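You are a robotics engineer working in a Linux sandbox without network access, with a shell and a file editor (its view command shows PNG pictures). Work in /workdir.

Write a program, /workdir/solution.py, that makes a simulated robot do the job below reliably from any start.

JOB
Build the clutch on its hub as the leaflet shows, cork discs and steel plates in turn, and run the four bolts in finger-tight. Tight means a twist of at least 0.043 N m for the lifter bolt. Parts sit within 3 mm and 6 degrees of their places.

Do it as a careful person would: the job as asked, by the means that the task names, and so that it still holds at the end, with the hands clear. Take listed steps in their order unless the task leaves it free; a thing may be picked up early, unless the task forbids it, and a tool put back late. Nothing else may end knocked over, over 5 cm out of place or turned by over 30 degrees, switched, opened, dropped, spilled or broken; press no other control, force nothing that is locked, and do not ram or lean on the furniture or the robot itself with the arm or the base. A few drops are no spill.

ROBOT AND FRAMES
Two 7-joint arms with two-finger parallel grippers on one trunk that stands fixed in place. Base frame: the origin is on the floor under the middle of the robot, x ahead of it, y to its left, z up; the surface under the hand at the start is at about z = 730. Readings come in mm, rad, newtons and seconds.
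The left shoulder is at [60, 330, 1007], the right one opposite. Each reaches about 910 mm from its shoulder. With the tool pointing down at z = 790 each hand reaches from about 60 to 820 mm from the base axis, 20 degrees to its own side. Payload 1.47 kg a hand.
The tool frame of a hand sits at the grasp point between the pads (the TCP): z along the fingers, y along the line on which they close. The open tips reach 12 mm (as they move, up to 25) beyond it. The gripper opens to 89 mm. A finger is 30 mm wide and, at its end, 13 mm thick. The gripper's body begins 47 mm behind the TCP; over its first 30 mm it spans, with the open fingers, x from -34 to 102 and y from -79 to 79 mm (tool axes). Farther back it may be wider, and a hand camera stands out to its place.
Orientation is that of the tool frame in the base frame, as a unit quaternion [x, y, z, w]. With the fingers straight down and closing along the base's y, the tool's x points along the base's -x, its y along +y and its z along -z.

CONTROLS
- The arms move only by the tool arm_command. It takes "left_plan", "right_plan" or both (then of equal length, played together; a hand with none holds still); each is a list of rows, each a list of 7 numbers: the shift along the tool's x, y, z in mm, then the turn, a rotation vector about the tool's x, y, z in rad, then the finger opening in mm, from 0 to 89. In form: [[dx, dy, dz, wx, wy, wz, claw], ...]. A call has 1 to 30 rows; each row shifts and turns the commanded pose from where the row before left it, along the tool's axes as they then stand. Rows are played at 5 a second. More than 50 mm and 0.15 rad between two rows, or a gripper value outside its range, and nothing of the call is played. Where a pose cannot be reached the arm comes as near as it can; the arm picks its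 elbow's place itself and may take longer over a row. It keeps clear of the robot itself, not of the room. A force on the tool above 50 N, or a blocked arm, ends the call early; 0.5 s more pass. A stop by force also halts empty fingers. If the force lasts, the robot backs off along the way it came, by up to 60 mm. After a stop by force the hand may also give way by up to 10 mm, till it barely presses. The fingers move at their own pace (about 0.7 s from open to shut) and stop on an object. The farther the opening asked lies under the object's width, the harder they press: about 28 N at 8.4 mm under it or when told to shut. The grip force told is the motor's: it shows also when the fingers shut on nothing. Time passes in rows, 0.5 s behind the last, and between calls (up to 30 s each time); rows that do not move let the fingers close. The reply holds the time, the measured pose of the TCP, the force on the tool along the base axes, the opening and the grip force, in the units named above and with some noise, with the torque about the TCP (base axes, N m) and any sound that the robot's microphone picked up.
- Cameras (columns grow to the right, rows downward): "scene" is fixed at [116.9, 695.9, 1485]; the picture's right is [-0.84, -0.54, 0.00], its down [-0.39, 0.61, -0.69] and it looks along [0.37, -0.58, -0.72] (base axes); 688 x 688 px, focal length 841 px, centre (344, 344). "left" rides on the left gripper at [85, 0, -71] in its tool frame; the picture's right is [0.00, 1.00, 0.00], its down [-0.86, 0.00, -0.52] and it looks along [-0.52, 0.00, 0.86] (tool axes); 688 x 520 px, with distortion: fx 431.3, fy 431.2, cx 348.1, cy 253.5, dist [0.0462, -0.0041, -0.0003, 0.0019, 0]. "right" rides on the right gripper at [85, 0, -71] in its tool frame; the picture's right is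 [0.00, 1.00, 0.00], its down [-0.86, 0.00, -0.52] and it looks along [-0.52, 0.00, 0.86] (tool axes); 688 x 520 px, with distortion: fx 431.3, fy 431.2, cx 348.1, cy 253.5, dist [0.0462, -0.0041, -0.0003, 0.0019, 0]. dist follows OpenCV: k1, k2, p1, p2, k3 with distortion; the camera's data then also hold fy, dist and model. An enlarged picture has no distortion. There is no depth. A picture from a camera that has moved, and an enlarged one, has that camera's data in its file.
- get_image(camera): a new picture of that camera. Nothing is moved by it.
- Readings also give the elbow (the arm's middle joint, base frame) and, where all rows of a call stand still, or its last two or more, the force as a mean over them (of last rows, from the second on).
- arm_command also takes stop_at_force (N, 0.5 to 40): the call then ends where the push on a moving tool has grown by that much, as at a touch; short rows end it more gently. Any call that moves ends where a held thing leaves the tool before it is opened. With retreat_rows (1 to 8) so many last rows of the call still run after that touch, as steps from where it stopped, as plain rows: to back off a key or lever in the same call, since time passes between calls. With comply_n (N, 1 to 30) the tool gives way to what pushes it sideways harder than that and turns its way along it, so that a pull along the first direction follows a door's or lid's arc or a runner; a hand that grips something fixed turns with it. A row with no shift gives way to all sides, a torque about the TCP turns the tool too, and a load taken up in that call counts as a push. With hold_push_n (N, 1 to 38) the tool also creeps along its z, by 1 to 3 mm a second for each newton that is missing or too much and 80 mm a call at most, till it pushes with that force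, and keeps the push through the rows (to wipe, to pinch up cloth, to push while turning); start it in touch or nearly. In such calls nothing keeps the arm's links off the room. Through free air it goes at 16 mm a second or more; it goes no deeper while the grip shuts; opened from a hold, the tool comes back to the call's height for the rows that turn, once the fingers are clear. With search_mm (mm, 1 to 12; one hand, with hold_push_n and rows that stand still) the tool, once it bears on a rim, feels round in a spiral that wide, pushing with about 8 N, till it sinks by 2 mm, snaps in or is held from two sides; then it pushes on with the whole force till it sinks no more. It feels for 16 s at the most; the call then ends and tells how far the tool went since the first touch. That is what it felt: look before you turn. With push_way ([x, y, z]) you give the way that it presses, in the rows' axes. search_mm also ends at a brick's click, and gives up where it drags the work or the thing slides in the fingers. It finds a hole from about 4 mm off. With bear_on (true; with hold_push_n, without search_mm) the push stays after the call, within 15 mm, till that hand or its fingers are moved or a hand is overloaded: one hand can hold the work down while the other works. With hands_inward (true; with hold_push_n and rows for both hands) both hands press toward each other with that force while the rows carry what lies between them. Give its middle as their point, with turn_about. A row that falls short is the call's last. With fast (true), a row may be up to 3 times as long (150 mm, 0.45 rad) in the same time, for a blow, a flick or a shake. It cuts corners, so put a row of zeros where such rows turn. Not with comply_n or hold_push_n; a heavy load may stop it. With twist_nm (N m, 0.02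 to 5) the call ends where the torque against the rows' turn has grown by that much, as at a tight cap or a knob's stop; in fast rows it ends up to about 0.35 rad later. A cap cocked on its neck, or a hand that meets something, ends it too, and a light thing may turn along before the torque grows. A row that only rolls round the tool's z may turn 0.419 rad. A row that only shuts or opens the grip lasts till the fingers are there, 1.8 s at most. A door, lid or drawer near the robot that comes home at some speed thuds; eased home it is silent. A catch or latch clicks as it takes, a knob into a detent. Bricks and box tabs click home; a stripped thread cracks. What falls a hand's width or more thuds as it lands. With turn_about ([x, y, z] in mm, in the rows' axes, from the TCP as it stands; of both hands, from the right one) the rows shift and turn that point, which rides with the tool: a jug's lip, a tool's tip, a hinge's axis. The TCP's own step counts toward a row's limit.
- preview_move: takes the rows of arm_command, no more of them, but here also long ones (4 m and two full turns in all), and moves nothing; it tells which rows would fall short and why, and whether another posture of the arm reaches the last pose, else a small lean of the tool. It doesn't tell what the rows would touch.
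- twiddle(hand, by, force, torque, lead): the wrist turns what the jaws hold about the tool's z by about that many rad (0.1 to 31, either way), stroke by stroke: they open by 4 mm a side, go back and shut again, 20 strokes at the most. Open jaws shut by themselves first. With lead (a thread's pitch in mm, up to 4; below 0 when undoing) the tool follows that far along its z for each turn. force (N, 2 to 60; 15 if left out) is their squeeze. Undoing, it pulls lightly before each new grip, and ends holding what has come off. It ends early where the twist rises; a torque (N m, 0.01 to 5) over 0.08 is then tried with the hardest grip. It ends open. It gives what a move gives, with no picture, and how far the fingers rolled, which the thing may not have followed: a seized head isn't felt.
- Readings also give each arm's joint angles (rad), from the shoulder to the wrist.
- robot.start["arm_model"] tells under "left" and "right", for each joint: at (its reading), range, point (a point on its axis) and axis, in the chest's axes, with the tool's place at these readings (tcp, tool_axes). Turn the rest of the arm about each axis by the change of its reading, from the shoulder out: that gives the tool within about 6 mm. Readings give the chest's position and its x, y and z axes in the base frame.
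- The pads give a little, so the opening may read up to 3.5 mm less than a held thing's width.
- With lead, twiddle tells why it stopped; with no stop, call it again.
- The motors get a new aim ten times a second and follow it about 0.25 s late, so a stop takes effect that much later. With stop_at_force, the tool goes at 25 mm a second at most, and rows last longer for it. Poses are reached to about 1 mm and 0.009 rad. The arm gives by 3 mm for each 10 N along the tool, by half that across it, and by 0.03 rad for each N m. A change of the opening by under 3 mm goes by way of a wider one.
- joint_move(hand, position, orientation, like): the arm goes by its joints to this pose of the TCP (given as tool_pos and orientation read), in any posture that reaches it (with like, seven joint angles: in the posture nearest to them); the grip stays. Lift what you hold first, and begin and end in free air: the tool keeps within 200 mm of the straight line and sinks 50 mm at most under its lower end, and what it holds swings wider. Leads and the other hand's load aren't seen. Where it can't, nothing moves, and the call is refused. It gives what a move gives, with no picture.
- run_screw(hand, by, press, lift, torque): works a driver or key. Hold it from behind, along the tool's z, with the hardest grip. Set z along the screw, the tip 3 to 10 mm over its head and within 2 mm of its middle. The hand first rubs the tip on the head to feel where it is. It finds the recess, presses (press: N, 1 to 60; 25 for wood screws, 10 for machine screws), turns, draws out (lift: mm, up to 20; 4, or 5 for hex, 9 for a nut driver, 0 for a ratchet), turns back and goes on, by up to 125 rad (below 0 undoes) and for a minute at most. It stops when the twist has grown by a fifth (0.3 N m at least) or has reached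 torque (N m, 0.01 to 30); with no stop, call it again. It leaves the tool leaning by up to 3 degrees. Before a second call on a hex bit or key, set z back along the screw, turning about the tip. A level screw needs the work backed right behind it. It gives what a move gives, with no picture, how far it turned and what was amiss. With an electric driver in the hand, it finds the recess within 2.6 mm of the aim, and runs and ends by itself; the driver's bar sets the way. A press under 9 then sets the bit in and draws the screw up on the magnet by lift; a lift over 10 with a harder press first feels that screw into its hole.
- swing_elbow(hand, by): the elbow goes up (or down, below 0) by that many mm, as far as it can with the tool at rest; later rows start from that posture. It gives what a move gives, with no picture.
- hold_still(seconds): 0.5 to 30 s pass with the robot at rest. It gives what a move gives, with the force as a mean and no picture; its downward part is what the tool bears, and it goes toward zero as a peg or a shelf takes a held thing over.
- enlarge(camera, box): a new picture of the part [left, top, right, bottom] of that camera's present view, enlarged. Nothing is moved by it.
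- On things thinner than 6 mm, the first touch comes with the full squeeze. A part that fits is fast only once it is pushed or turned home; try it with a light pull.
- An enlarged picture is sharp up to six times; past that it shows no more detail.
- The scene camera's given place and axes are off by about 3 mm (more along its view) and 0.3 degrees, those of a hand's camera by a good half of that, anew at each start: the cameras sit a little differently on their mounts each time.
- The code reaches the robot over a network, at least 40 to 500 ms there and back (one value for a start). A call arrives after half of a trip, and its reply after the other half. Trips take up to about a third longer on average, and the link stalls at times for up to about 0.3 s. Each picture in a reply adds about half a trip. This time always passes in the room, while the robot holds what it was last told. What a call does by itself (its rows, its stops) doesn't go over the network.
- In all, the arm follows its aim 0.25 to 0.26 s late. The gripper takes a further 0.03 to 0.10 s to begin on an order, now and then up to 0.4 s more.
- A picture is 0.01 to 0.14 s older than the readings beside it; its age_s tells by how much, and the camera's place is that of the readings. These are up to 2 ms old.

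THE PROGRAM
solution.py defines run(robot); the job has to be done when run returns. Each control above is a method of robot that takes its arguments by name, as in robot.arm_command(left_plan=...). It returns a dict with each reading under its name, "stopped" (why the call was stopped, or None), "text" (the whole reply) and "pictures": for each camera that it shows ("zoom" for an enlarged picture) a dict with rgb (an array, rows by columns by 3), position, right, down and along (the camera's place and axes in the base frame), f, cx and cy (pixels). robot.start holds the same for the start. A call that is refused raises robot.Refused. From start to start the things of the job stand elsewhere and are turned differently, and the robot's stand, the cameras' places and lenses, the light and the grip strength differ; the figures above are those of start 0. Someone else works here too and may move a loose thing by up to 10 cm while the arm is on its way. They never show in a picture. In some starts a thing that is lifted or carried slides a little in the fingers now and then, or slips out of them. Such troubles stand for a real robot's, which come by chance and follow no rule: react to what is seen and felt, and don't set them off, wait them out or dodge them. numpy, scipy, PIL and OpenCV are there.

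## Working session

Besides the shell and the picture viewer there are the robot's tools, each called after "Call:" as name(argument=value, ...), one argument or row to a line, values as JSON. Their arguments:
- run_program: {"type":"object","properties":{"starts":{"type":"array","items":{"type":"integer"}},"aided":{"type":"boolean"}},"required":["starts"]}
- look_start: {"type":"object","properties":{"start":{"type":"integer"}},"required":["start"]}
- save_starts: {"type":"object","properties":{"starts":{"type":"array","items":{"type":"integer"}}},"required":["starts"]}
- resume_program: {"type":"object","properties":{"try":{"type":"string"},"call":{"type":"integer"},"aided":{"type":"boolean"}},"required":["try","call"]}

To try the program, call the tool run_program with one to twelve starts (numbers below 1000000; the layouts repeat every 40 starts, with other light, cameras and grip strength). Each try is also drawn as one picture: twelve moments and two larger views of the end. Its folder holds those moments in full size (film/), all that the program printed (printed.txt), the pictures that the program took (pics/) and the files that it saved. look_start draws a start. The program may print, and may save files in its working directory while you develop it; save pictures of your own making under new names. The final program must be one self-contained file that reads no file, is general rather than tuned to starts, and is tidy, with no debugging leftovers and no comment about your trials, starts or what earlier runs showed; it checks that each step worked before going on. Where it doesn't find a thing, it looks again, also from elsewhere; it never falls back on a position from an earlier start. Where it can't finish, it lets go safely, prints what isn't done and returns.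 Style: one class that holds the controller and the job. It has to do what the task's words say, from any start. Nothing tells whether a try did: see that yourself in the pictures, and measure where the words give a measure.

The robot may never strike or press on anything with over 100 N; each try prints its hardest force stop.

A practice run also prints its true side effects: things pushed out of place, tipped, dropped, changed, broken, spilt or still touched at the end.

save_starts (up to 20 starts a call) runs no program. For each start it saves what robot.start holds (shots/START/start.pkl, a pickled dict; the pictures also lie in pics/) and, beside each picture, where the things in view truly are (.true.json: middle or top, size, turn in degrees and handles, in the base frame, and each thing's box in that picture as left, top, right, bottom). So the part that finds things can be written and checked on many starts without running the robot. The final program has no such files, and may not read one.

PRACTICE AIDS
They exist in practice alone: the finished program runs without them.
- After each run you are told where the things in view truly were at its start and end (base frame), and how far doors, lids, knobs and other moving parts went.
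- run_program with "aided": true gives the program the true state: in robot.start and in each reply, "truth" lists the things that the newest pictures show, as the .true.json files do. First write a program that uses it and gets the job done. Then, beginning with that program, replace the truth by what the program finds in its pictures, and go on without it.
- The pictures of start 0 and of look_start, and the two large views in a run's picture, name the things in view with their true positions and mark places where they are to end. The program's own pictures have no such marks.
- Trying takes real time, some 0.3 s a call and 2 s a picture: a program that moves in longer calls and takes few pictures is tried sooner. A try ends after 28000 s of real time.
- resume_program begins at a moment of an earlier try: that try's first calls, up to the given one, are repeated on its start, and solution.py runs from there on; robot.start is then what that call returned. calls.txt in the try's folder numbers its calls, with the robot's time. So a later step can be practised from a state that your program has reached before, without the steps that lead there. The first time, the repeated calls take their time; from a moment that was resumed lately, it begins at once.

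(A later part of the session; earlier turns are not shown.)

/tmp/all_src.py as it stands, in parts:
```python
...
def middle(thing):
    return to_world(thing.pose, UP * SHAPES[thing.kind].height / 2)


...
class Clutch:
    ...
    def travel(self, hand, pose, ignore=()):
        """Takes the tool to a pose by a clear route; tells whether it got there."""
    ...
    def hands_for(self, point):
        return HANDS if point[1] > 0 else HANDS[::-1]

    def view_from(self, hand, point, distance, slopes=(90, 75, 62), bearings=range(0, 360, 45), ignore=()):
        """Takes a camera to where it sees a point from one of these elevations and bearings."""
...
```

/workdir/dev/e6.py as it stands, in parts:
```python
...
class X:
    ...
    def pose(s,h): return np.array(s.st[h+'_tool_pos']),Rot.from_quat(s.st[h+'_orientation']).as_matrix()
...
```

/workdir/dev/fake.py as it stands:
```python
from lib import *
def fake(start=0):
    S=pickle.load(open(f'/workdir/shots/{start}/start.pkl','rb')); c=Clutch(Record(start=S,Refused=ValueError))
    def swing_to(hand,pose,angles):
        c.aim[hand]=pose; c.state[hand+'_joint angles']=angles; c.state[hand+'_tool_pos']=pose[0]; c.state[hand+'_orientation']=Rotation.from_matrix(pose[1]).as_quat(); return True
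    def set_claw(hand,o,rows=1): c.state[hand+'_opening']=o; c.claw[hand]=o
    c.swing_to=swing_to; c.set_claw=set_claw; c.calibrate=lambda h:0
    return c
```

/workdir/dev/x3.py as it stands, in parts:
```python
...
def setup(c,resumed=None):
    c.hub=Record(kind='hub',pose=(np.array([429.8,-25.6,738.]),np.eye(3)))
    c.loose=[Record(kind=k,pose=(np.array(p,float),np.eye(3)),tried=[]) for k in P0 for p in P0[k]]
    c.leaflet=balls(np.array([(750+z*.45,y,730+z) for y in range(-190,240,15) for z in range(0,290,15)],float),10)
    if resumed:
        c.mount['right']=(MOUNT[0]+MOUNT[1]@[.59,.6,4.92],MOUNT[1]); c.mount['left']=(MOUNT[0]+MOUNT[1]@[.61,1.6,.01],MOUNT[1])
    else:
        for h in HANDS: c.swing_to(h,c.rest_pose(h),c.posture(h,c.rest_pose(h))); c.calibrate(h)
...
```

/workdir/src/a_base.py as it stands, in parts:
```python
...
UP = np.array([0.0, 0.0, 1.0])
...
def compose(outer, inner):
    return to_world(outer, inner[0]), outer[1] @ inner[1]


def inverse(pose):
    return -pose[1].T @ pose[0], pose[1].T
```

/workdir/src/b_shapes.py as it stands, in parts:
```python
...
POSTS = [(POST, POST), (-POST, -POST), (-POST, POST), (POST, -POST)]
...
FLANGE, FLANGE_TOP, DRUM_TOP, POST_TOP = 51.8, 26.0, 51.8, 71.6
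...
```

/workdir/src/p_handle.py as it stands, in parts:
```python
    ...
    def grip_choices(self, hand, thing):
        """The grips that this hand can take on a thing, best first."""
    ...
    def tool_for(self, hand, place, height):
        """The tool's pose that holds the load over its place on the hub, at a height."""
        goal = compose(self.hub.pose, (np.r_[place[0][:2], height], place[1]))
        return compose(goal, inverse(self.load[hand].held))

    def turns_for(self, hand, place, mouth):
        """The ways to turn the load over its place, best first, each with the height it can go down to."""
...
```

```bash
cd /workdir/dev; sed -i "s#c=Clutch(Record(start=S#S['arm_model']=pickle.load(open('/workdir/runs/007_start0/arm.pkl','rb')); c=Clutch(Record(start=S#" fake.py; cat > t9.py <<'EOF'
from fake import *
exec(open('x3.py').read())
c=fake(); setup(c)
for t in list(c.loose):
    h=c.hands_for(t.pose[0])[0]; t0=time.time(); c.set_claw(h,89); r=c.view_from(h,middle(t),250); t1=time.time()
    g=next(c.grip_choices(h,t),None); t2=time.time()
    if g is None: print('NO GRIP',t.kind,t.pose[0]); continue
    c.set_claw(h,g.opening); p=compose(t.pose,g.local); c.travel(h,(p[0]+15*UP,p[1])); c.load[h]=Record(kind=t.kind,held=inverse(g.local),width=g.width)
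    c.loose=[o for o in c.loose if o is not t]
    ring_=t.kind in('cork','steel'); place=(np.array([*(POSTS[0] if t.kind in('bolt','spring') else (0,0)),{'gold':44,'spring':47.4,'star':69.4,'bolt':60.4}.get(t.kind,30)]),np.eye(3))
    t3=time.time(); T=c.turns_for(h,place,DRUM_TOP if ring_ else POST_TOP); t4=time.time(); c.travel(h,c.tool_for(h,T[0][0],(DRUM_TOP if ring_ else POST_TOP)+16)); c.load[h]=None; print('   times',r,np.round([t1-t0,t2-t1,t3-t2,t4-t3,time.time()-t4],2))
EOF
python3 t9.py 2>&1 | cut -c1-170
```

```text
travel left 1 [351.02 170.03 896.68] [ 39. -27.   0. 158. -30.  45.  90.]
grip left cork cost 1.0 room 4.3 at [444.55 196.   744.5 ] below 3.5 width 16.9 z [-0.   -0.5  -0.87] of 76
travel left 2 [444.55 196.86 785.99] [   9.    9.   -0.  143.   55.   37. -129.]
turns [(np.float64(22.9), np.float64(54.8)), (np.float64(23.2), np.float64(54.8)), (np.float64(23.7), np.float64(54.8))]
travel left 3 [478.35 -24.74 833.79] [ 35.  18.  -0. 123.  52.  31. -98.]
   times True [0.7  0.34 0.09 0.15 0.18]
travel left 1 [477.03 284.98 896.68] [ -1. -10.  -0. 144.  32.  39. -84.]
grip left cork cost 0.4 room 19.3 at [503.   288.55 744.5 ] below 3.5 width 16.9 z [ 0.5  -0.   -0.87] of 86
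travel left 2 [502.14 288.55 785.99] [ 11.  12.   0. 156.  18. -19.  -7.]
turns [(np.float64(22.9), np.float64(54.8)), (np.float64(23.2), np.float64(54.8)), (np.float64(23.7), np.float64(54.8))]
travel left 3 [478.35 -24.74 833.79] [ 35.  18.  -0. 123.  52.  31. -98.]
   times True [0.65 0.33 0.08 0.16 0.31]
travel left 1 [429.02 408.97 896.68] [-18. -21.  -0. 155.  30.  34. -71.]
grip left cork cost 0.6 room 29.5 at [474.   334.45 744.5 ] below 3.5 width 16.9 z [ 0.5  -0.   -0.87] of 84
travel left 2 [473.14 334.45 785.99] [ -1.   9.   0. 163.  -2. -22.   1.]
turns [(np.float64(22.8), np.float64(54.8)), (np.float64(23.0), np.float64(54.8)), (np.float64(23.8), np.float64(54.8)), (np.float64(27.0), np.float64(57.8))]
travel left 3 [428.94 -74.15 833.79] [ 52.  18.   0. 123. -52.  30.  97.]
   times True [0.77 0.36 0.05 0.16 0.27]
travel left 1 [571.03 310.02 893.68] [  9.   8.   0. 123. -30.  45.  90.]
grip left cork cost 2.1 room 26.5 at [639.05 330.72 741.5 ] below 3.5 width 16.9 z [ 0.25  0.43 -0.87] of 88
travel left 1 [638.62 329.98 782.99] [  7.  31.   0. 111. -51.  36. 108.]
turns [(np.float64(22.8), np.float64(54.8)), (np.float64(23.0), np.float64(54.8)), (np.float64(23.8), np.float64(54.8)), (np.float64(27.0), np.float64(57.8))]
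travel left 3 [428.94 -74.15 833.79] [ 52.  18.   0. 123. -52.  30.  97.]
   times True [0.63 0.24 0.01 0.13 0.3 ]
travel left 2 [430. 330. 960.] [  0. -19.   0. 137.   0.  62.   0.]
travel right 1 [ 518.02 -334.97  893.18] [ -3.  -6.  -0. 143.  27.  27. -56.]
grip right steel cost 2.4 room 26.5 at [ 601.28 -286.9   741.  ] below 3 width 13.800000000000004 z [ 0.25 -0.43 -0.87] of 74
travel right 2 [ 601.01 -286.43  782.94] [ 12.  27.   0. 118. -51.  37. 114.]
turns [(np.float64(24.4), np.float64(55.8)), (np.float64(24.8), np.float64(56.3)), (np.float64(26.1), np.float64(56.8)), (np.float64(27.0), np.float64(57.3))]
travel right 3 [385.6  -26.14 833.74] [  38.    2.    0.  144.   60.   27. -105.]
   times True [1.1  0.45 0.07 0.11 0.34]
travel right 2 [ 436.02 -385.03  893.18] [ -7. -23.   0. 160. -22.  24.  42.]
grip right steel cost 2.7 room 21.1 at [ 525.2 -411.   741. ] below 3 width 13.800000000000004 z [-0.   -0.5  -0.87] of 29
travel right 1 [ 525.2  -410.46  782.94] [  0.  20.  -0. 126. -46.  44. 128.]
turns [(np.float64(24.4), np.float64(55.8)), (np.float64(24.8), np.float64(56.3)), (np.float64(26.1), np.float64(56.8)), (np.float64(27.0), np.float64(57.3))]
travel right 3 [385.6  -26.14 833.74] [  38.    2.    0.  144.   60.   27. -105.]
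   times True [1.23 0.64 0.02 0.11 0.39]
travel right 1 [ 395.97 -151.98  890.18] [  17.   -7.   -0.  139.   26.   56. -119.]
grip right steel cost 4.2 room 20.0 at [ 392.1  -145.28  738.  ] below 3 width 13.800000000000004 z [ 0.43  0.25 -0.87] of 52
travel right 2 [ 391.63 -145.55  779.94] [ 28.   7.  -0. 169.  -2. -26.   0.]
turns [(np.float64(25.0), np.float64(55.8)), (np.float64(25.5), np.float64(56.8)), (np.float64(25.8), np.float64(56.3)), (np.float64(26.9), np.float64(57.3))]
NO TRAVEL right [385.6  -25.06 833.74] [-0.   -0.5  -0.87] [-0.   -0.87  0.5 ]
   times True [0.98 0.51 0.09 0.11 0.36]
travel right 2 [ 392.03 -306.98  901.38] [ -6. -29.  -0. 159.  30.  44. -87.]
grip right gold cost 0.7 room 37.0 at [ 453.51 -241.5   753.  ] below 4.5 width 24 z [ 0.25 -0.43 -0.87] of 21
travel right 2 [ 452.8  -240.28  793.45] [ 24.   8.   0. 143. -53.  39. 129.]
turns [(np.float64(18.8), np.float64(67.1)), (np.float64(18.9), np.float64(67.1)), (np.float64(20.9), np.float64(67.1))]
travel right 4 [395.   -47.32 861.05] [  28.    5.   -0.  133.   40.   51. -120.]
   times True [1.1  0.07 0.08 0.11 0.39]
travel right 1 [ 430. -317.  960.] [  2. -19.  -0. 137.  -0.  62.   2.]
travel left 1 [467.03  82.98 895.18] [ 29.  -3.  -0. 140.  26.  26. -52.]
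grip left star cost 1.0 room 5.3 at [493.   38.  741.5] below 2.0 width 59.6 z [ 0.  0. -1.] of 7
travel left 2 [493.    38.   775.83] [ 34.  26.   0. 117.   0.  37.  79.]
turns [(np.float64(21.4), np.float64(69.6)), (np.float64(21.4), np.float64(69.6)), (np.float64(21.4), np.float64(69.6))]
travel left 2 [429.8  -25.6  847.43] [ 44.  17.  -0. 117.   0.  47. -91.]
   times True [0.62 0.07 0.07 0.12 0.27]
travel left 1 [430. 330. 960.] [  0. -19.   0. 137.   0.  62.   0.]
travel right 1 [463.07 -84.   893.18] [ 34.  -3.   0. 140. -28.  27.  57.]
grip right spring cost 0.5 room 7.3 at [515. -84. 746.] below 7 width 16 z [ 0.    0.5  -0.87] of 53
travel right 2 [515.   -86.87 783.98] [  21.   22.   -0.  124.   55.   35. -116.]
turns [(np.float64(12.2), np.float64(47.6)), (np.float64(12.3), np.float64(47.6)), (np.float64(12.4), np.float64(47.6)), (np.float64(12.5), np.float64(49.1))]
travel right 2 [443.91 -13.53 864.58] [ 37.   4.   0. 137.  53.  22. -85.]
   times True [0.68 0.45 0.08 2.9  0.1 ]
travel right 1 [ 430. -317.  960.] [  2. -19.  -0. 137.  -0.  62.   2.]
travel left 1 [573.02  82.97 899.18] [ 26.  11.   0. 124.   4.  23.  -8.]
grip left spring cost 0.0 room 33.5 at [618.  57. 752.] below 7 width 16 z [ 0.48  0.13 -0.87] of 79
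travel left 2 [615.22  56.26 789.98] [ 29.  33.  -0. 109. -54.  26.  91.]
turns [(np.float64(12.2), np.float64(48.1)), (np.float64(12.3), np.float64(47.6)), (np.float64(12.3), np.float64(47.6)), (np.float64(12.4), np.float64(47.6))]
travel left 2 [441.87 -11.49 864.58] [ 50.  10.   0. 127. -47.  38. 101.]
   times True [0.84 0.26 0.04 2.29 0.09]
travel left 1 [430. 330. 960.] [  0. -19.   0. 137.   0.  62.   0.]
travel right 1 [ 596.02 -135.97  899.18] [ 19.  11.   0. 123.  10.  24. -19.]
grip right spring cost 0.0 room 33.5 at [ 641. -110.  752.] below 7 width 16 z [ 0.25  0.43 -0.87] of 78
travel right 1 [ 639.56 -112.49  789.98] [ 18.  33.   0. 109.  54.  24. -90.]
turns [(np.float64(12.2), np.float64(47.6)), (np.float64(12.3), np.float64(47.6)), (np.float64(12.4), np.float64(47.6)), (np.float64(12.5), np.float64(49.1))]
travel right 2 [443.91 -13.53 864.58] [ 37.   4.   0. 137.  53.  22. -85.]
   times True [0.88 0.33 0.02 2.38 0.07]
travel right 1 [ 430. -317.  960.] [  2. -19.  -0. 137.  -0.  62.   2.]
travel left 1 [627.02 142.97 893.18] [ 18.  16.  -0. 117.  11.  25. -21.]
grip left spring cost 0.0 room 27.5 at [672. 117. 746.] below 7 width 16 z [ 0.25 -0.43 -0.87] of 69
travel left 1 [670.56 119.49 783.98] [ 16.  38.   0. 102.  51.  27. -87.]
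turns [(np.float64(12.2), np.float64(48.1)), (np.float64(12.3), np.float64(47.6)), (np.float64(12.3), np.float64(47.6)), (np.float64(12.4), np.float64(47.6))]
travel left 2 [441.87 -11.49 864.58] [ 50.  10.   0. 127. -47.  38. 101.]
   times True [0.47 0.19 0.01 2.21 0.13]
travel left 1 [280.07  49.   892.38] [ 60. -23.   0. 156. -31.  39.  83.]
grip left bolt cost 0.0 room 6.6 at [332.  49. 749.] below 2.3 width 11 z [ 0.  0. -1.] of 23
travel left 2 [332.    49.   786.95] [ 46.   5.   0. 145.   0.  29. -89.]
turns [(np.float64(15.2), np.float64(60.6)), (np.float64(15.2), np.float64(60.6)), (np.float64(15.2), np.float64(60.6)), (np.float64(15.2), np.float64(60.6))]
travel left 2 [444.65 -10.75 867.55] [ 42.  15.   0. 115.   0.  50. -78.]
   times True [0.58 0.11 0.06 0.95 0.08]
travel left 1 [430. 330. 960.] [  0. -19.   0. 137.   0.  62.   0.]
travel right 1 [478.03 -69.98 892.38] [ 30.  -0.  -0. 137.  26.  26. -52.]
grip right bolt cost 0.0 room 6.7 at [504. -25. 749.] below 2.3 width 11 z [ 0.  0. -1.] of 9
travel right 2 [504.   -25.   786.95] [ 35.  27.   0. 112.   0.  40.  35.]
turns [(np.float64(15.2), np.float64(60.6)), (np.float64(15.2), np.float64(60.6)), (np.float64(15.2), np.float64(60.6)), (np.float64(15.2), np.float64(60.6))]
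travel right 2 [444.65 -10.75 867.55] [ 40.  12.   0. 119.   0.  49.  -5.]
   times True [0.65 0.12 0.06 0.92 0.09]
travel right 1 [ 657.07 -281.    892.38] [  5.  17.  -0. 117.  -5.  24.   9.]
grip right bolt cost 0.0 room 40.6 at [ 709. -281.  749.] below 2.3 width 11 z [ 0.  0. -1.] of 22
travel right 2 [ 709.   -281.    786.95] [  4.  47.   0.  79.   0.  55. -86.]
turns [(np.float64(15.2), np.float64(60.6)), (np.float64(15.2), np.float64(60.6)), (np.float64(15.2), np.float64(60.6)), (np.float64(15.2), np.float64(60.6))]
travel right 2 [444.65 -10.75 867.55] [ 40.  12.   0. 119.   0.  49.  -5.]
   times True [0.71 0.06 0.04 0.9  0.09]
travel right 1 [ 673.02 -121.97  892.38] [ 18.  25.   0. 104.   9.  29. -19.]
grip right bolt cost 1.0 room 5.3 at [718. -96. 749.] below 2.3 width 11 z [ 0.  0. -1.] of 2
travel right 2 [718.   -96.   786.95] [  20.   59.    0.   56.    0.   64. -145.]
turns [(np.float64(15.2), np.float64(60.6)), (np.float64(15.2), np.float64(60.6)), (np.float64(15.2), np.float64(60.6)), (np.float64(15.2), np.float64(60.6))]
travel right 2 [444.65 -10.75 867.55] [ 40.  12.   0. 119.   0.  49.  -5.]
   times True [0.41 0.06 0.05 0.91 0.09]
```

```bash
cd /workdir && wc -l src/*.py dev/*.py && cat src/a_base.py src/b_shapes.py
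```

```text
    95 src/a_base.py
   114 src/b_shapes.py
   246 src/c_fit.py
   118 src/d_hand.py
   103 src/e_room.py
   129 src/m_core.py
   131 src/n_travel.py
   148 src/p_handle.py
     8 dev/build.py
    16 dev/e1.py
    30 dev/e2.py
    13 dev/e3.py
    11 dev/e4.py
    52 dev/e5.py
    56 dev/e6.py
    32 dev/e7.py
    34 dev/e8.py
     8 dev/fake.py
    28 dev/hooks.py
    38 dev/lib.py
    21 dev/m_hub.py
    32 dev/m_noise.py
    25 dev/m_parts.py
    54 dev/meas.py
    12 dev/mont.py
     3 dev/show.py
    22 dev/t1.py
    15 dev/t2.py
     7 dev/t3.py
    41 dev/t4.py
    32 dev/t5.py
    15 dev/t6.py
     6 dev/t7.py
    29 dev/t8.py
    11 dev/t9.py
     7 dev/truth.py
    51 dev/x1.py
    27 dev/x2.py
    28 dev/x3.py
     6 dev/x4.py
    39 dev/xlib.py
  1893 total
"""Builds a multi-plate clutch on its hub with two arms and their hand cameras.

Lengths are in mm, angles in radians unless a name or a docstring says degrees.
A pose is a pair (position, rotation matrix).
"""
from itertools import islice, product, takewhile
from operator import attrgetter, itemgetter
from types import SimpleNamespace as Record

import cv2
import numpy as np
from scipy.spatial.distance import cdist
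from scipy.spatial.transform import Rotation

HANDS = ("left", "right")
UP = np.array([0.0, 0.0, 1.0])
FINGERS_DOWN = np.diag([-1.0, 1.0, -1.0])
TABLE = 730.0
RIB_TOP = TABLE + 13
CRUISE = TABLE + 115
HOVER = 15.0


# ---------------------------------------------------------------- geometry

def unit(v):
    v = np.asarray(v, float)
    return v / np.maximum(np.linalg.norm(v, axis=-1, keepdims=True), 1e-9)


def norm(v):
    return np.linalg.norm(v, axis=-1)


def turn(vector):
    """Rotation matrix of a rotation vector."""
    return cv2.Rodrigues(np.array(vector, float))[0]


def turn_of(matrix):
    return Rotation.from_matrix(matrix).as_rotvec()


def about_x(degrees):
    return turn([np.radians(degrees), 0, 0])


def about_y(degrees):
    return turn([0, np.radians(degrees), 0])


def about_z(degrees):
    return turn([0, 0, np.radians(degrees)])


def swing(start, end):
    """The shortest rotation that takes one direction to another."""
    axis = np.cross(unit(start), unit(end))
    if norm(axis) < 1e-9:
        axis = np.cross(unit(start), [0.6, 0.8, 0.0]) * 1e-8
    return turn(unit(axis * 1e6) * np.arctan2(norm(axis), unit(start) @ unit(end)))


def degrees_between(a, b):
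    return np.degrees(np.arccos(np.clip(unit(a) @ unit(b), -1, 1)))


def wrap(value, period=360.0):
    return (value + period / 2) % period - period / 2


def heading(v):
    """Degrees from the x axis to a vector, seen from above."""
    return np.degrees(np.arctan2(v[1], v[0]))


def spoke(degrees):
    a = np.radians(degrees)
    return np.stack([np.cos(a), np.sin(a), 0 * a], -1)


def to_world(pose, points):
    return np.asarray(points, float) @ pose[1].T + pose[0]


def to_local(pose, points):
    return (np.asarray(points, float) - pose[0]) @ pose[1]


def compose(outer, inner):
    return to_world(outer, inner[0]), outer[1] @ inner[1]


def inverse(pose):
    return -pose[1].T @ pose[0], pose[1].T


# ------------------------------------------------------------------ shapes
# A shape has its origin under its middle and z along its axis. It is a set of
# edge points (place, tangent, normal of the wall, +1 for an upper edge or -1
# for a lower one, 1 if the edge looks the same at any turn about z) and a set
# of tubes (x, y, inner radius, outer radius, bottom, top) that hide edges.

def arc(radius, degrees, centre=(0, 0), hole=False):
    """Points of a circle at the given angles, with the normals of its wall."""
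    way = spoke(np.asarray(degrees, float).ravel())
    return way * radius + [*centre, 0], -way if hole else way


def circle(radius, count, centre=(0, 0), hole=False):
    return arc(radius, (np.arange(count) + 0.5) * 360 / count, centre, hole)


def repeated(points, normals, count, first=0.0):
    turns = [about_z(first + 360 / count * k) for k in range(count)]
    flat = [np.c_[np.array(a, float), np.zeros(len(a))] for a in (points, normals)]
    return tuple(np.vstack([a @ t.T for t in turns]) for a in flat)


def edge(contour, z, side=1, is_round=False):
    points, normals = contour
    tags = np.tile([side, is_round], (len(points), 1))
    return np.c_[points + z * UP, np.cross(UP, normals), normals, tags]


def wall(contour, bottom, top, is_round=False):
    return np.vstack([edge(contour, top, 1, is_round), edge(contour, bottom, -1, is_round)])


def shape(edges, tubes, period, flanks=()):
    tubes = np.array(tubes, float)
    return Record(edges=np.vstack(edges), tubes=tubes, period=period, flanks=flanks,
                  radius=(norm(tubes[:, :2]) + tubes[:, 3]).max(), height=tubes[:, 5].max())


def twelfths(*offsets):
    return np.add.outer(np.arange(12) * 30.0, offsets)


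def teeth(root, tip, width):
    """Tips and flanks of twelve square teeth."""
    way, half, middle = np.sign(tip - root), width / 2, (root + tip) / 2
    return repeated([(tip, -half / 2), (tip, half / 2), (middle, -half), (middle, half)],
                    [(way, 0), (way, 0), (0, -1), (0, 1)], 12)


def star_rim():
    half = np.array([(20.4, 5), (22.2, 9), (23.2, 14.3), (22.5, 18.7)])
    slant = spoke(np.array([-25.0, -21, 0, 22]))[:, :2]
    return repeated([(19, 0), *half, (21.1, 21.1), *half[:, ::-1]],
                    [(1, 0), *slant, (0.707, 0.707), *slant[:, ::-1]], 4)


def hub_shape():
    sides = ([(58.6, y) for y in range(-60, 61, 15)], [(x, 68.4) for x in range(-48, 49, 16)])
    edges = [wall(circle(51.8, 60), FLANGE_TOP - 4, FLANGE_TOP, True),
             edge(circle(36.1, 48), DRUM_TOP, 1, True),
             edge(circle(34.2, 48, hole=True), DRUM_TOP, 1, True),
             edge(repeated(sides[0], [(1, 0)] * len(sides[0]), 2), 0),
             edge(repeated(sides[1], [(0, 1)] * len(sides[1]), 2), 0)]
    edges += [edge(circle(3.15, 12, p, hole=True), POST_TOP) for p in POSTS]
    posts = [(*p, 0, 5, 30, POST_TOP) for p in POSTS]
    tubes = [(0, 0, 0, 51.8, FLANGE_TOP - 4, FLANGE_TOP), (0, 0, 34.2, 36.1, FLANGE_TOP, DRUM_TOP),
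             (0, 0, 34.2, 39, FLANGE_TOP, DRUM_TOP - 6), (0, 0, 0, 25, 0, FLANGE_TOP),
             *[(*screw, 0, 7.5, 0, 5.5) for screw in SCREWS]]
    return shape(edges, tubes + posts, 180, [(*p, 5, DRUM_TOP + 2, POST_TOP - 2) for p in POSTS])


def coil(turns=5.5, end=0.9, rise=2.05, radius=6.8, low=1.08):
    """The middle of a spring's wire; the coils at its ends lie closer."""
    along = np.linspace(0, turns, int(turns * 64))
    heights = np.interp(along, [0, end, turns - end, turns], [low, low + rise, 22 - low - rise, 22 - low])
    return radius * spoke(360 * along) + heights[:, None] * UP


COIL, WIRE = coil(), 1.06
POST = 14.85
POSTS = [(POST, POST), (-POST, -POST), (-POST, POST), (POST, -POST)]
SCREWS = list(product((-48, 48), (-58, 58)))
FLANGE, FLANGE_TOP, DRUM_TOP, POST_TOP = 51.8, 26.0, 51.8, 71.6
BASE_TOP = TABLE + 8
SHAPES = {
    "hub": hub_shape(),
    "cork": shape([edge(arc(50.7, twelfths(3.5, 11, 19, 26.5)), 3, 1, True),
                   edge(circle(40.7, 48, hole=True), 3, 1, True),
                   edge(circle(40.05, 48, hole=True), 2.1, 1, True),
                   edge(circle(40.05, 48, hole=True), 0.7, -1, True),
                   edge(teeth(52, 57, 11.2), 2.3)],
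                  [(0, 0, 40.1, 51, 0, 3)], 30),
    "steel": shape([wall(circle(51.1, 72), 0, 2, True),
                    wall(arc(40.2, twelfths(8, 15, 22), hole=True), 0, 2, True),
                    edge(teeth(40.2, 37.3, 6.2), 2)],
                   [(0, 0, 40.2, 51.1, 0, 2)], 30),
    "gold": shape([edge(circle(51.5, 60), 13.4, 1, True), edge(circle(52.9, 60), 12, 1, True),
                   edge(circle(52.9, 60), 1, -1, True),
                   edge(circle(29.7, 40, hole=True), 12.6, 1, True),
                   edge(circle(11.3, 20, hole=True), 3.4, 1, True),
                   *[edge(circle(5.5, 12, p, hole=True), 3.4) for p in POSTS]],
                  [(0, 0, 29.3, 53, 0, 12.4), (0, 0, 11.3, 30, 0, 3.4)], 90),
    "star": shape([wall(star_rim(), 0.4, 4.7),
                   edge(circle(10.45, 28), 7.5, 1, True), edge(circle(7, 20), 7.5, 1, True),
                   *[edge(circle(5.5, 12, p, hole=True), 5) for p in POSTS]],
                  [(0, 0, 5, 13, 0, 8), *[(*p, 5.5, 8.5, 0, 5) for p in POSTS]], 90),
    "spring": shape([wall(circle(6.85, 24), 1.8, 20.2, True)], [(0, 0, 5.7, 8, 0, 22)], 360),
    "bolt": shape([edge(circle(4.65, 16), 21, 1, True), wall(circle(6.93, 28), 14, 14.8, True),
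                   edge(circle(2.9, 10), 0, -1, True)],
                  [(0, 0, 0, 3, 0, 14), (0, 0, 0, 7, 14, 14.8), (0, 0, 0, 5.7, 14.8, 20.4)], 0,
                  [(0, 0, 3, 1, 13)]),
}
```

```bash
cd /workdir && cat src/c_fit.py src/d_hand.py
```

```text
# ------------------------------------------------------ pictures and fitting

def make_view(picture):
    """A picture without distortion, with the pose of its camera."""
    u, _, v = np.linalg.svd(np.array([picture["right"], picture["down"], picture["along"]]).T)
    rgb = np.asarray(picture["rgb"])
    return Record(rgb=rgb, pose=(np.array(picture["position"], float), u @ v), focal=picture["f"],
                  centre=np.array([picture["cx"], picture["cy"]]) - 0.5, blurred={},
                  free=np.ones(rgb.shape[:2], np.uint8))


def project(view, points):
    local = to_local(view.pose, points)
    return view.centre + view.focal * local[..., :2] / np.maximum(local[..., 2:], 1.0)


def on_level(view, pixels, z):
    """Where the rays through these pixels meet the height z."""
    flat = (np.asarray(pixels, float) - view.centre) / view.focal
    rays = np.concatenate([flat, np.ones_like(flat[..., :1])], -1) @ view.pose[1].T
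    return view.pose[0] + rays * ((z - view.pose[0][2]) / np.minimum(rays[..., 2], -1e-3))[..., None]


def sample(image, pixels, border=cv2.BORDER_REPLICATE):
    grid = np.asarray(pixels, np.float32)
    rows = grid.reshape(-1, grid.shape[-2] if grid.ndim > 2 else 1, 2)
    values = cv2.remap(image, rows, None, cv2.INTER_LINEAR, borderMode=border)
    return values.reshape(grid.shape[:-1] + image.shape[2:])


def in_sight(view, points):
    """Which points fall inside the picture and beside the fingers."""
    return sample(view.free, project(view, points), cv2.BORDER_CONSTANT) > 0


def log_image(view, blur=0.8):
    if blur not in view.blurred:
        smooth = cv2.GaussianBlur(view.rgb.astype(np.float32), (0, 0), blur)
        view.blurred[blur] = np.log(smooth + 25)
    return view.blurred[blur]


def behind_tubes(points, eye, tubes, skin=0.3):
    """Which points the tubes hide from the eye; a negative skin fattens the tubes."""
    way = eye - points
    rise = np.where(abs(way[:, 2]) < 1e-6, 1e-6, way[:, 2])
    hidden = np.zeros(len(points), bool)
    for x, y, inner, outer, bottom, top in tubes:
        ends = np.sort([(bottom + skin - points[:, 2]) / rise, (top - skin - points[:, 2]) / rise], 0)
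        first, last = np.clip(ends, 0, 1)
        start, flat = points[:, :2] - (x, y), way[:, :2]
        nearest = np.clip(-(start * flat).sum(1) / ((flat ** 2).sum(1) + 1e-9), first, last)
        near, *far = (norm(start + t[:, None] * flat) for t in (nearest, first, last))
        hidden |= (last > first) & (near < outer - skin) & (np.maximum(*far) > inner + skin)
    return hidden


def behind_things(points, view, things, skin=-0.8):
    hidden = np.zeros(len(points), bool)
    for thing in things:
        hidden |= behind_tubes(to_local(thing.pose, points), to_local(thing.pose, view.pose[0]),
                               SHAPES[thing.kind].tubes, skin)
    return hidden


def spring_envelope(eye):
    """The outline of a spring at any twist: its end coils and the flanks between them."""
    ends = SHAPES["spring"].edges
    sight, sideways = unit(eye - ends[:, :3]), unit(np.cross(ends[:, 3:6], eye - ends[:, :3]))
    sideways *= WIRE * np.sign(sideways[:, 2:] * ends[:, 9:10] + 1e-9)
    facing = sight[:, 2] * ends[:, 9]
    rims = np.c_[ends[:, :3] + sideways, ends[:, 3:6]][(facing > 0) | ((sight * ends[:, 6:9]).sum(1) > 0)]
    bore = np.c_[ends[:, :3] - sideways, ends[:, 3:6]][facing > 0.45]
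    flanks = flank_lines(eye, 0, 0, 7.85, 2, 20) if norm(unit(eye - 11 * UP)[:2]) > 0.3 else rims[:0]
    return np.vstack([rims, bore, flanks])


def spring_coils(eye):
    """Both sides of a spring's wire, where no other coil hides them."""
    middles, tangents = COIL[2::4], np.gradient(COIL, axis=0)[2::4]
    sideways = WIRE * unit(np.cross(tangents, eye - middles))
    points = np.vstack([middles + sideways, middles - sideways])
    sight = unit(eye - points)
    ahead = sight @ COIL.T - (sight * points).sum(1)[:, None]
    apart = (COIL ** 2).sum(1) - 2 * points @ COIL.T + (points ** 2).sum(1)[:, None] - ahead ** 2
    hidden = ((apart < (0.95 * WIRE) ** 2) & (ahead > 0)).any(1)
    return np.c_[points, np.tile(unit(tangents), (2, 1))][~hidden]


def flank_lines(eye, x, y, radius, bottom, top):
    across = unit(np.cross(UP, eye - [x, y, 0])) * radius
    return np.array([[*(side * across + [x, y, z]), *UP] for side in (-1, 1)
                     for z in np.arange(bottom, top + 0.1, 1.5)])


def outline(view, kind, pose, covers=(), round_only=False):
    """Places and tangents of the edges of a shape that the view shows."""
    model = SHAPES[kind]
    eye = to_local(pose, view.pose[0])
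    if kind == "spring":
        edges = spring_envelope(eye) if round_only else spring_coils(eye)
    else:
        edges = model.edges[model.edges[:, 10] > 0] if round_only else model.edges
        sight = unit(eye - edges[:, :3])
        edges = edges[(sight[:, 2] * edges[:, 9] > 0) | ((sight * edges[:, 6:9]).sum(1) > 0.1), :6]
        edges = np.vstack([edges] + [flank_lines(eye, *flank) for flank in model.flanks
                                     if abs(unit(eye - [*flank[:2], flank[4]])[2]) < 0.96])
        edges = edges[~behind_tubes(edges[:, :3], eye, model.tubes)]
    points, tangents = to_world(pose, edges[:, :3]), edges[:, 3:] @ pose[1].T
    if not len(points):
        return points, tangents
    seen = in_sight(view, points) & ~behind_things(points, view, covers)
    return points[seen], tangents[seen]


def edge_frames(view, points, tangents, origin):
    """Pixels, their normals, and how far each moves along its normal as the pose changes."""
    pixels = project(view, points)
    along = unit(project(view, points + 0.1 * tangents) - pixels)
    normals = np.c_[along[:, 1], -along[:, 0]]
    depth = to_local(view.pose, points)[:, 2:]
    slope = np.c_[view.focal * normals, -((pixels - view.centre) * normals).sum(1)] / depth
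    slope = slope @ view.pose[1].T
    return pixels, normals, np.c_[slope, np.cross(points - origin, slope)]


def edge_profiles(view, pixels, normals, reach, step):
    """Offsets along the normals, and the contrast found at each."""
    count = int(np.ceil(reach / step)) + 1
    offsets = np.arange(-count, count + 1) * step
    blur = 0.8 if step < 1.1 else 1.6 if step < 2.2 else 3.0
    values = sample(log_image(view, blur), pixels[:, None] + offsets[:, None] * normals[:, None])
    return offsets[1:-1], norm(values[:, 2:] - values[:, :-2]) * (blur + 0.5) / step


def edge_worth(contrast):
    return contrast ** 2 / (contrast ** 2 + 0.15 ** 2)


def nearest_edges(view, pixels, normals, reach):
    """Offset of the best edge near each pixel, and how much it can be trusted."""
    step = max(0.5, reach / 8)
    offsets, contrast = edge_profiles(view, pixels, normals, reach * 1.3, step)
    before, here, after = contrast[:, :-2], contrast[:, 1:-1], contrast[:, 2:]
    peaks = here * (here >= before) * (here >= after)
    best = (np.sqrt(peaks) * np.exp(-(offsets[1:-1] / reach) ** 2)).argmax(1)
    rows = np.arange(len(best))
    before, here, after = before[rows, best], here[rows, best], after[rows, best]
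    shift = np.clip(0.5 * (before - after) / (before - 2 * here + after - 1e-6), -0.5, 0.5)
    return offsets[1 + best] + shift * step, edge_worth(peaks[rows, best])


def moved(pose, change):
    return pose[0] + change[:3], turn(change[3:]) @ pose[1]


def change_between(start, end):
    return np.r_[end[0] - start[0], turn_of(end[1] @ start[1].T)]


def spread(across, upward, tilt, twist):
    """Covariance of a pose from deviations in mm and degrees."""
    return np.diag(np.r_[across, across, upward, np.radians([tilt, tilt, twist])] ** 2)


def pixels_per_mm(view, point):
    return view.focal / max(to_local(view.pose, point)[2], 20.0)


def search_pose(view, kind, pose, doubt, covers, round_only):
    """Random search, coarse to fine, for the pose whose edges lie on the most contrast."""
    random = np.random.default_rng(0)
    root = np.linalg.cholesky(doubt)
    for scale in (1.0, 0.4, 0.15):
        points, tangents = outline(view, kind, pose, covers, round_only)
        if len(points) < 12:
            break
        pixels, normals, slopes = edge_frames(view, points, tangents, pose[0])
        slopes = slopes @ root * scale
        reach = min(3 * norm(slopes).max(), 120)
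        if reach < 2.5:
            break
        step = max(0.7, reach / 22)
        offsets, contrast = edge_profiles(view, pixels, normals, reach, step)
        worth = edge_worth(contrast) + 0.25 * np.minimum(contrast, 1)
        worth[:, [0, -1]] = 0
        grid = np.mgrid[-3:3:41j, -3:3:41j].reshape(2, -1).T @ np.linalg.svd(slopes, False)[2][:2]
        trials, rows = np.vstack([grid, random.normal(size=(2000, 6))]), np.arange(len(points))
        for jitter in (0.3, 0.18, 0.1, 0.05, 0):
            columns = np.rint((trials @ slopes.T - offsets[0]) / step).astype(int)
            scores = worth[rows, np.clip(columns, 0, len(offsets) - 1)].mean(1)
            elite = trials[np.argsort(0.004 * (trials ** 2).sum(1) - scores)[:25]]
            trials = np.vstack([elite, np.repeat(elite, 24, 0) + jitter * random.normal(size=(600, 6))])
        pose = moved(pose, root @ elite[0] * scale)
    return pose


def polish_pose(view, kind, pose, prior, doubt, covers, round_only=False):
    """Robust least squares on the nearest edges; gives pose, covariance and share of edges met."""
    weight = np.linalg.inv(doubt)
    fine = 0.5 + 0.12 * pixels_per_mm(view, pose[0])
    for reach in fine * np.array([3.0, 2.2, 1.6, 1.6]):
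        points, tangents = outline(view, kind, pose, covers, round_only)
        if len(points) < 12:
            return pose, doubt, 0.0
        pixels, normals, slopes = edge_frames(view, points, tangents, pose[0])
        offsets, trust = nearest_edges(view, pixels, normals, reach)
        change, strayed = np.zeros(6), change_between(prior, pose)
        for _ in range(4):
            misses = offsets - slopes @ change
            weights = trust / (1 + (misses / (0.4 * reach)) ** 2) ** 2 / (1.5 * fine) ** 2
            system = slopes.T @ (slopes * weights[:, None]) + weight
            change = np.linalg.solve(system, slopes.T @ (weights * offsets) - weight @ strayed)
        pose = moved(pose, change)
    met = trust * np.exp(-0.5 * (misses / fine) ** 2)
    return pose, np.linalg.inv(system), met.sum() / max(len(met), 30)


def best_twist(view, kind, pose, covers):
    """The turn about a shape's own axis at which its edges fit best."""
    period = SHAPES[kind].period
    reach = 1 + 0.6 * pixels_per_mm(view, pose[0])
    best = (-1.0, pose)
    for angle in np.arange(24) * period / 24 - period / 2:
        trial = (pose[0], pose[1] @ about_z(angle))
        points, tangents = outline(view, kind, trial, covers)
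        if len(points) >= 12:
            offsets, trust = nearest_edges(view, *edge_frames(view, points, tangents, pose[0])[:2], reach)
            score = (trust * np.exp(-(offsets / reach) ** 2)).mean()
            if score > best[0]:
                best = (score, trial)
    return best[1]


def fit(view, kind, pose, doubt, covers=(), any_twist=False):
    """The thing of this kind that the view shows near a pose."""
    found = search_pose(view, kind, pose, doubt, covers, any_twist)
    if any_twist:
        found, rough, _ = polish_pose(view, kind, found, pose, doubt, covers, True)
        twisted = best_twist(view, kind, found, covers)
        pose, found = (pose[0], pose[1] @ found[1].T @ twisted[1]), twisted
        found = search_pose(view, kind, found, 2 * rough + spread(0.4, 0.6, 1, 1), covers, False)
    found, doubt, score = polish_pose(view, kind, found, pose, doubt, covers)
    return Record(kind=kind, pose=found, doubt=doubt, score=score)


# ------------------------------------------------------------- hand and arm

CAMERA_WAY = unit([-0.5175, 0, 0.8557])
MOUNT = (np.array([85.0, 0, -71]), np.array([[0, 1, 0], np.cross(CAMERA_WAY, [0, 1, 0]), CAMERA_WAY]).T)
FRAME = np.array([688, 520])
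LENS_FOCAL, LENS_CENTRE = 431.3, np.array([348.1, 253.5])
WIDE_OPEN = 89.0


def tip_reach(opening):
    """How far the finger tips stand beyond the tool's origin."""
    return np.sqrt(52.7 ** 2 - (opening / 2 - 9.5) ** 2) - 27.3


def hand_boxes(opening, shut=None):
    """Boxes (low corner, high corner) that the hand fills as it shuts; in its tool frame, fingers first."""
    shut = opening if shut is None else shut
    half, tip = opening / 2, max(tip_reach(opening), tip_reach(shut))
    finger = [((-16, shut / 2, tip - 41), (16, half + 7, tip)),
              ((-8, shut / 2 + 7, tip - 50), (8, half + 14, tip - 8)),
              ((-16, half, -60), (16, half + 32, tip - 41)),
              ((-16, 0, -95), (16, 87, -43))]
    mirrored = [((x0, -y1, z0), (x1, -y0, z1)) for (x0, y0, z0), (x1, y1, z1) in finger]
    body = [((-38, -52, -160), (38, 52, -46)), ((30, -16, -102), (109, 16, -60)),
            ((-58, -25, -122), (-30, 25, -80)), ((-48, -48, -290), (48, 48, -160))]
    return np.array([box for pair in zip(finger, mirrored) for box in pair] + body, float)


def box_corners(boxes):
    return np.stack([boxes[..., corner, [0, 1, 2]] for corner in product((0, 1), repeat=3)], -2)


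def finger_outline(opening):
    """Places and tangents of the fingers' outline as the hand camera sees it."""
    half, tip = opening / 2, tip_reach(opening)
    rows = []
    for side in (-1, 1):
        rows += [(x, side * half, tip - 1.2, 1, 0, 0) for x in np.arange(-10, 10.1, 1.5)]
        rows += [(-15, side * half, tip - z, 0, 0, 1) for z in np.arange(6, 26, 1.5)]
        rows += [(16, side * (half + 6.8), tip - z, 0, 0, 1) for z in np.arange(5, 17, 1.5)]
        rows += [(15.03, side * (half + y), tip - 1.38, 0, 1, 0) for y in np.arange(3, 6.1, 0.4)]
    rows = np.array(rows)
    return rows[:, :3], rows[:, 3:]


def mount_from_fingers(views, opening):
    """The pose of a hand camera in its tool frame that puts the fingers where these views show them."""
    points, tangents = finger_outline(opening)
    shift = np.zeros(3)
    for search in (2.5, 0.5, 0):
        found = []
        for view in views:
            view.pose = (MOUNT[0] + shift, MOUNT[1])
            seen = in_sight(view, points)
            pixels, normals, slopes = edge_frames(view, points[seen], tangents[seen], 0)
            found.append((view, pixels, normals, -slopes[:, :3]))
        slopes = np.vstack([item[3] for item in found])
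        if search:
            reach = 9 * search * norm(slopes).max() / 3
            profiles = [edge_profiles(*item[:3], reach, reach / 40) for item in found]
            offsets, worth = profiles[0][0], np.minimum(np.vstack([p[1] for p in profiles]), 1)
            trials = np.random.default_rng(0).normal(size=(20000, 3)) * search
            columns = np.rint((trials @ slopes.T - offsets[0]) / (reach / 40)).astype(int)
            scores = worth[np.arange(len(worth)), np.clip(columns, 0, len(offsets) - 1)].mean(1)
            shift = shift + trials[scores.argmax()]
        else:
            offsets, trust = np.hstack([nearest_edges(*item[:3], 4.0) for item in found])
            shift = shift + np.linalg.lstsq(slopes * trust[:, None], offsets * trust, rcond=None)[0]
    return MOUNT[0] + shift, MOUNT[1]


def arm_chain(model, angles):
    """Points and axes of the joints, and the tool's pose, for these joint angles."""
    origin, axes = model.chest, np.eye(3)
    points, ways = [], []
    for way, point, angle in zip(model.axes, model.points, angles - model.at):
        points.append(axes @ point + origin)
        ways.append(axes @ way)
        step = turn(way * angle)
        origin, axes = origin + axes @ (point - step @ point), axes @ step
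    return np.array(points), np.array(ways), compose((origin, axes), model.tool)


def arm_angles(model, pose, lean=0.0):
    """Joint angles for a tool pose with the elbow up and leaning inward by so many mm, or None."""
    wrist = pose[0] - 247 * pose[1][:, 2] - model.shoulder
    if norm(wrist) > 720:
        return None
    bearing = heading(wrist)
    inward = spoke(bearing + 90) * model.side
    angles = np.array([model.side * np.radians(bearing), 0.2, 0, 1.7, 0, 1.5, 0])
    left = arm_chain(model, angles)[2][1].T @ pose[1]
    angles[6] = model.side * np.arctan2(left[1, 0] - left[0, 1], left[0, 0] + left[1, 1])
    for leaning in (False, True) if lean else (False,):
        for _ in range(30):
            points, ways, tool = arm_chain(model, angles)
            if leaning:
                row = np.r_[np.cross(ways[:3], points[3] - points[:3]) @ inward, 0, 0, 0, 0]
                off = lean - (points[3] - model.shoulder) @ inward
            else:
                row, off = np.eye(7)[2] * 200, -200 * angles[2]
            miss = np.r_[pose[0] - tool[0], 200 * turn_of(pose[1] @ tool[1].T), off]
            if norm(miss) < 0.05:
                break
            slopes = np.vstack([np.cross(ways, tool[0] - points).T, 200 * ways.T, row])
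            step = np.linalg.solve(slopes.T @ slopes + 9 * np.eye(7), slopes.T @ miss)
            angles = angles + step * min(1, 0.4 / abs(step).max())
    angles[6] = wrap(angles[6], 2 * np.pi)
    inside = (angles > model.limits[:, 0] + 0.1) & (angles < model.limits[:, 1] - 0.1)
    return angles if norm(miss[:6]) < 0.3 and inside.all() and angles[3] > 0.6 else None


def forearm_edge(points, ways):
    """The least y of the right forearm, whose motor stands out sideways at the elbow."""
    along = unit(points[4] - points[3])
    return min((points[3] - 120 * ways[3])[1] - 32, (points[3] + 100 * along - 100 * ways[3])[1] - 45)
```

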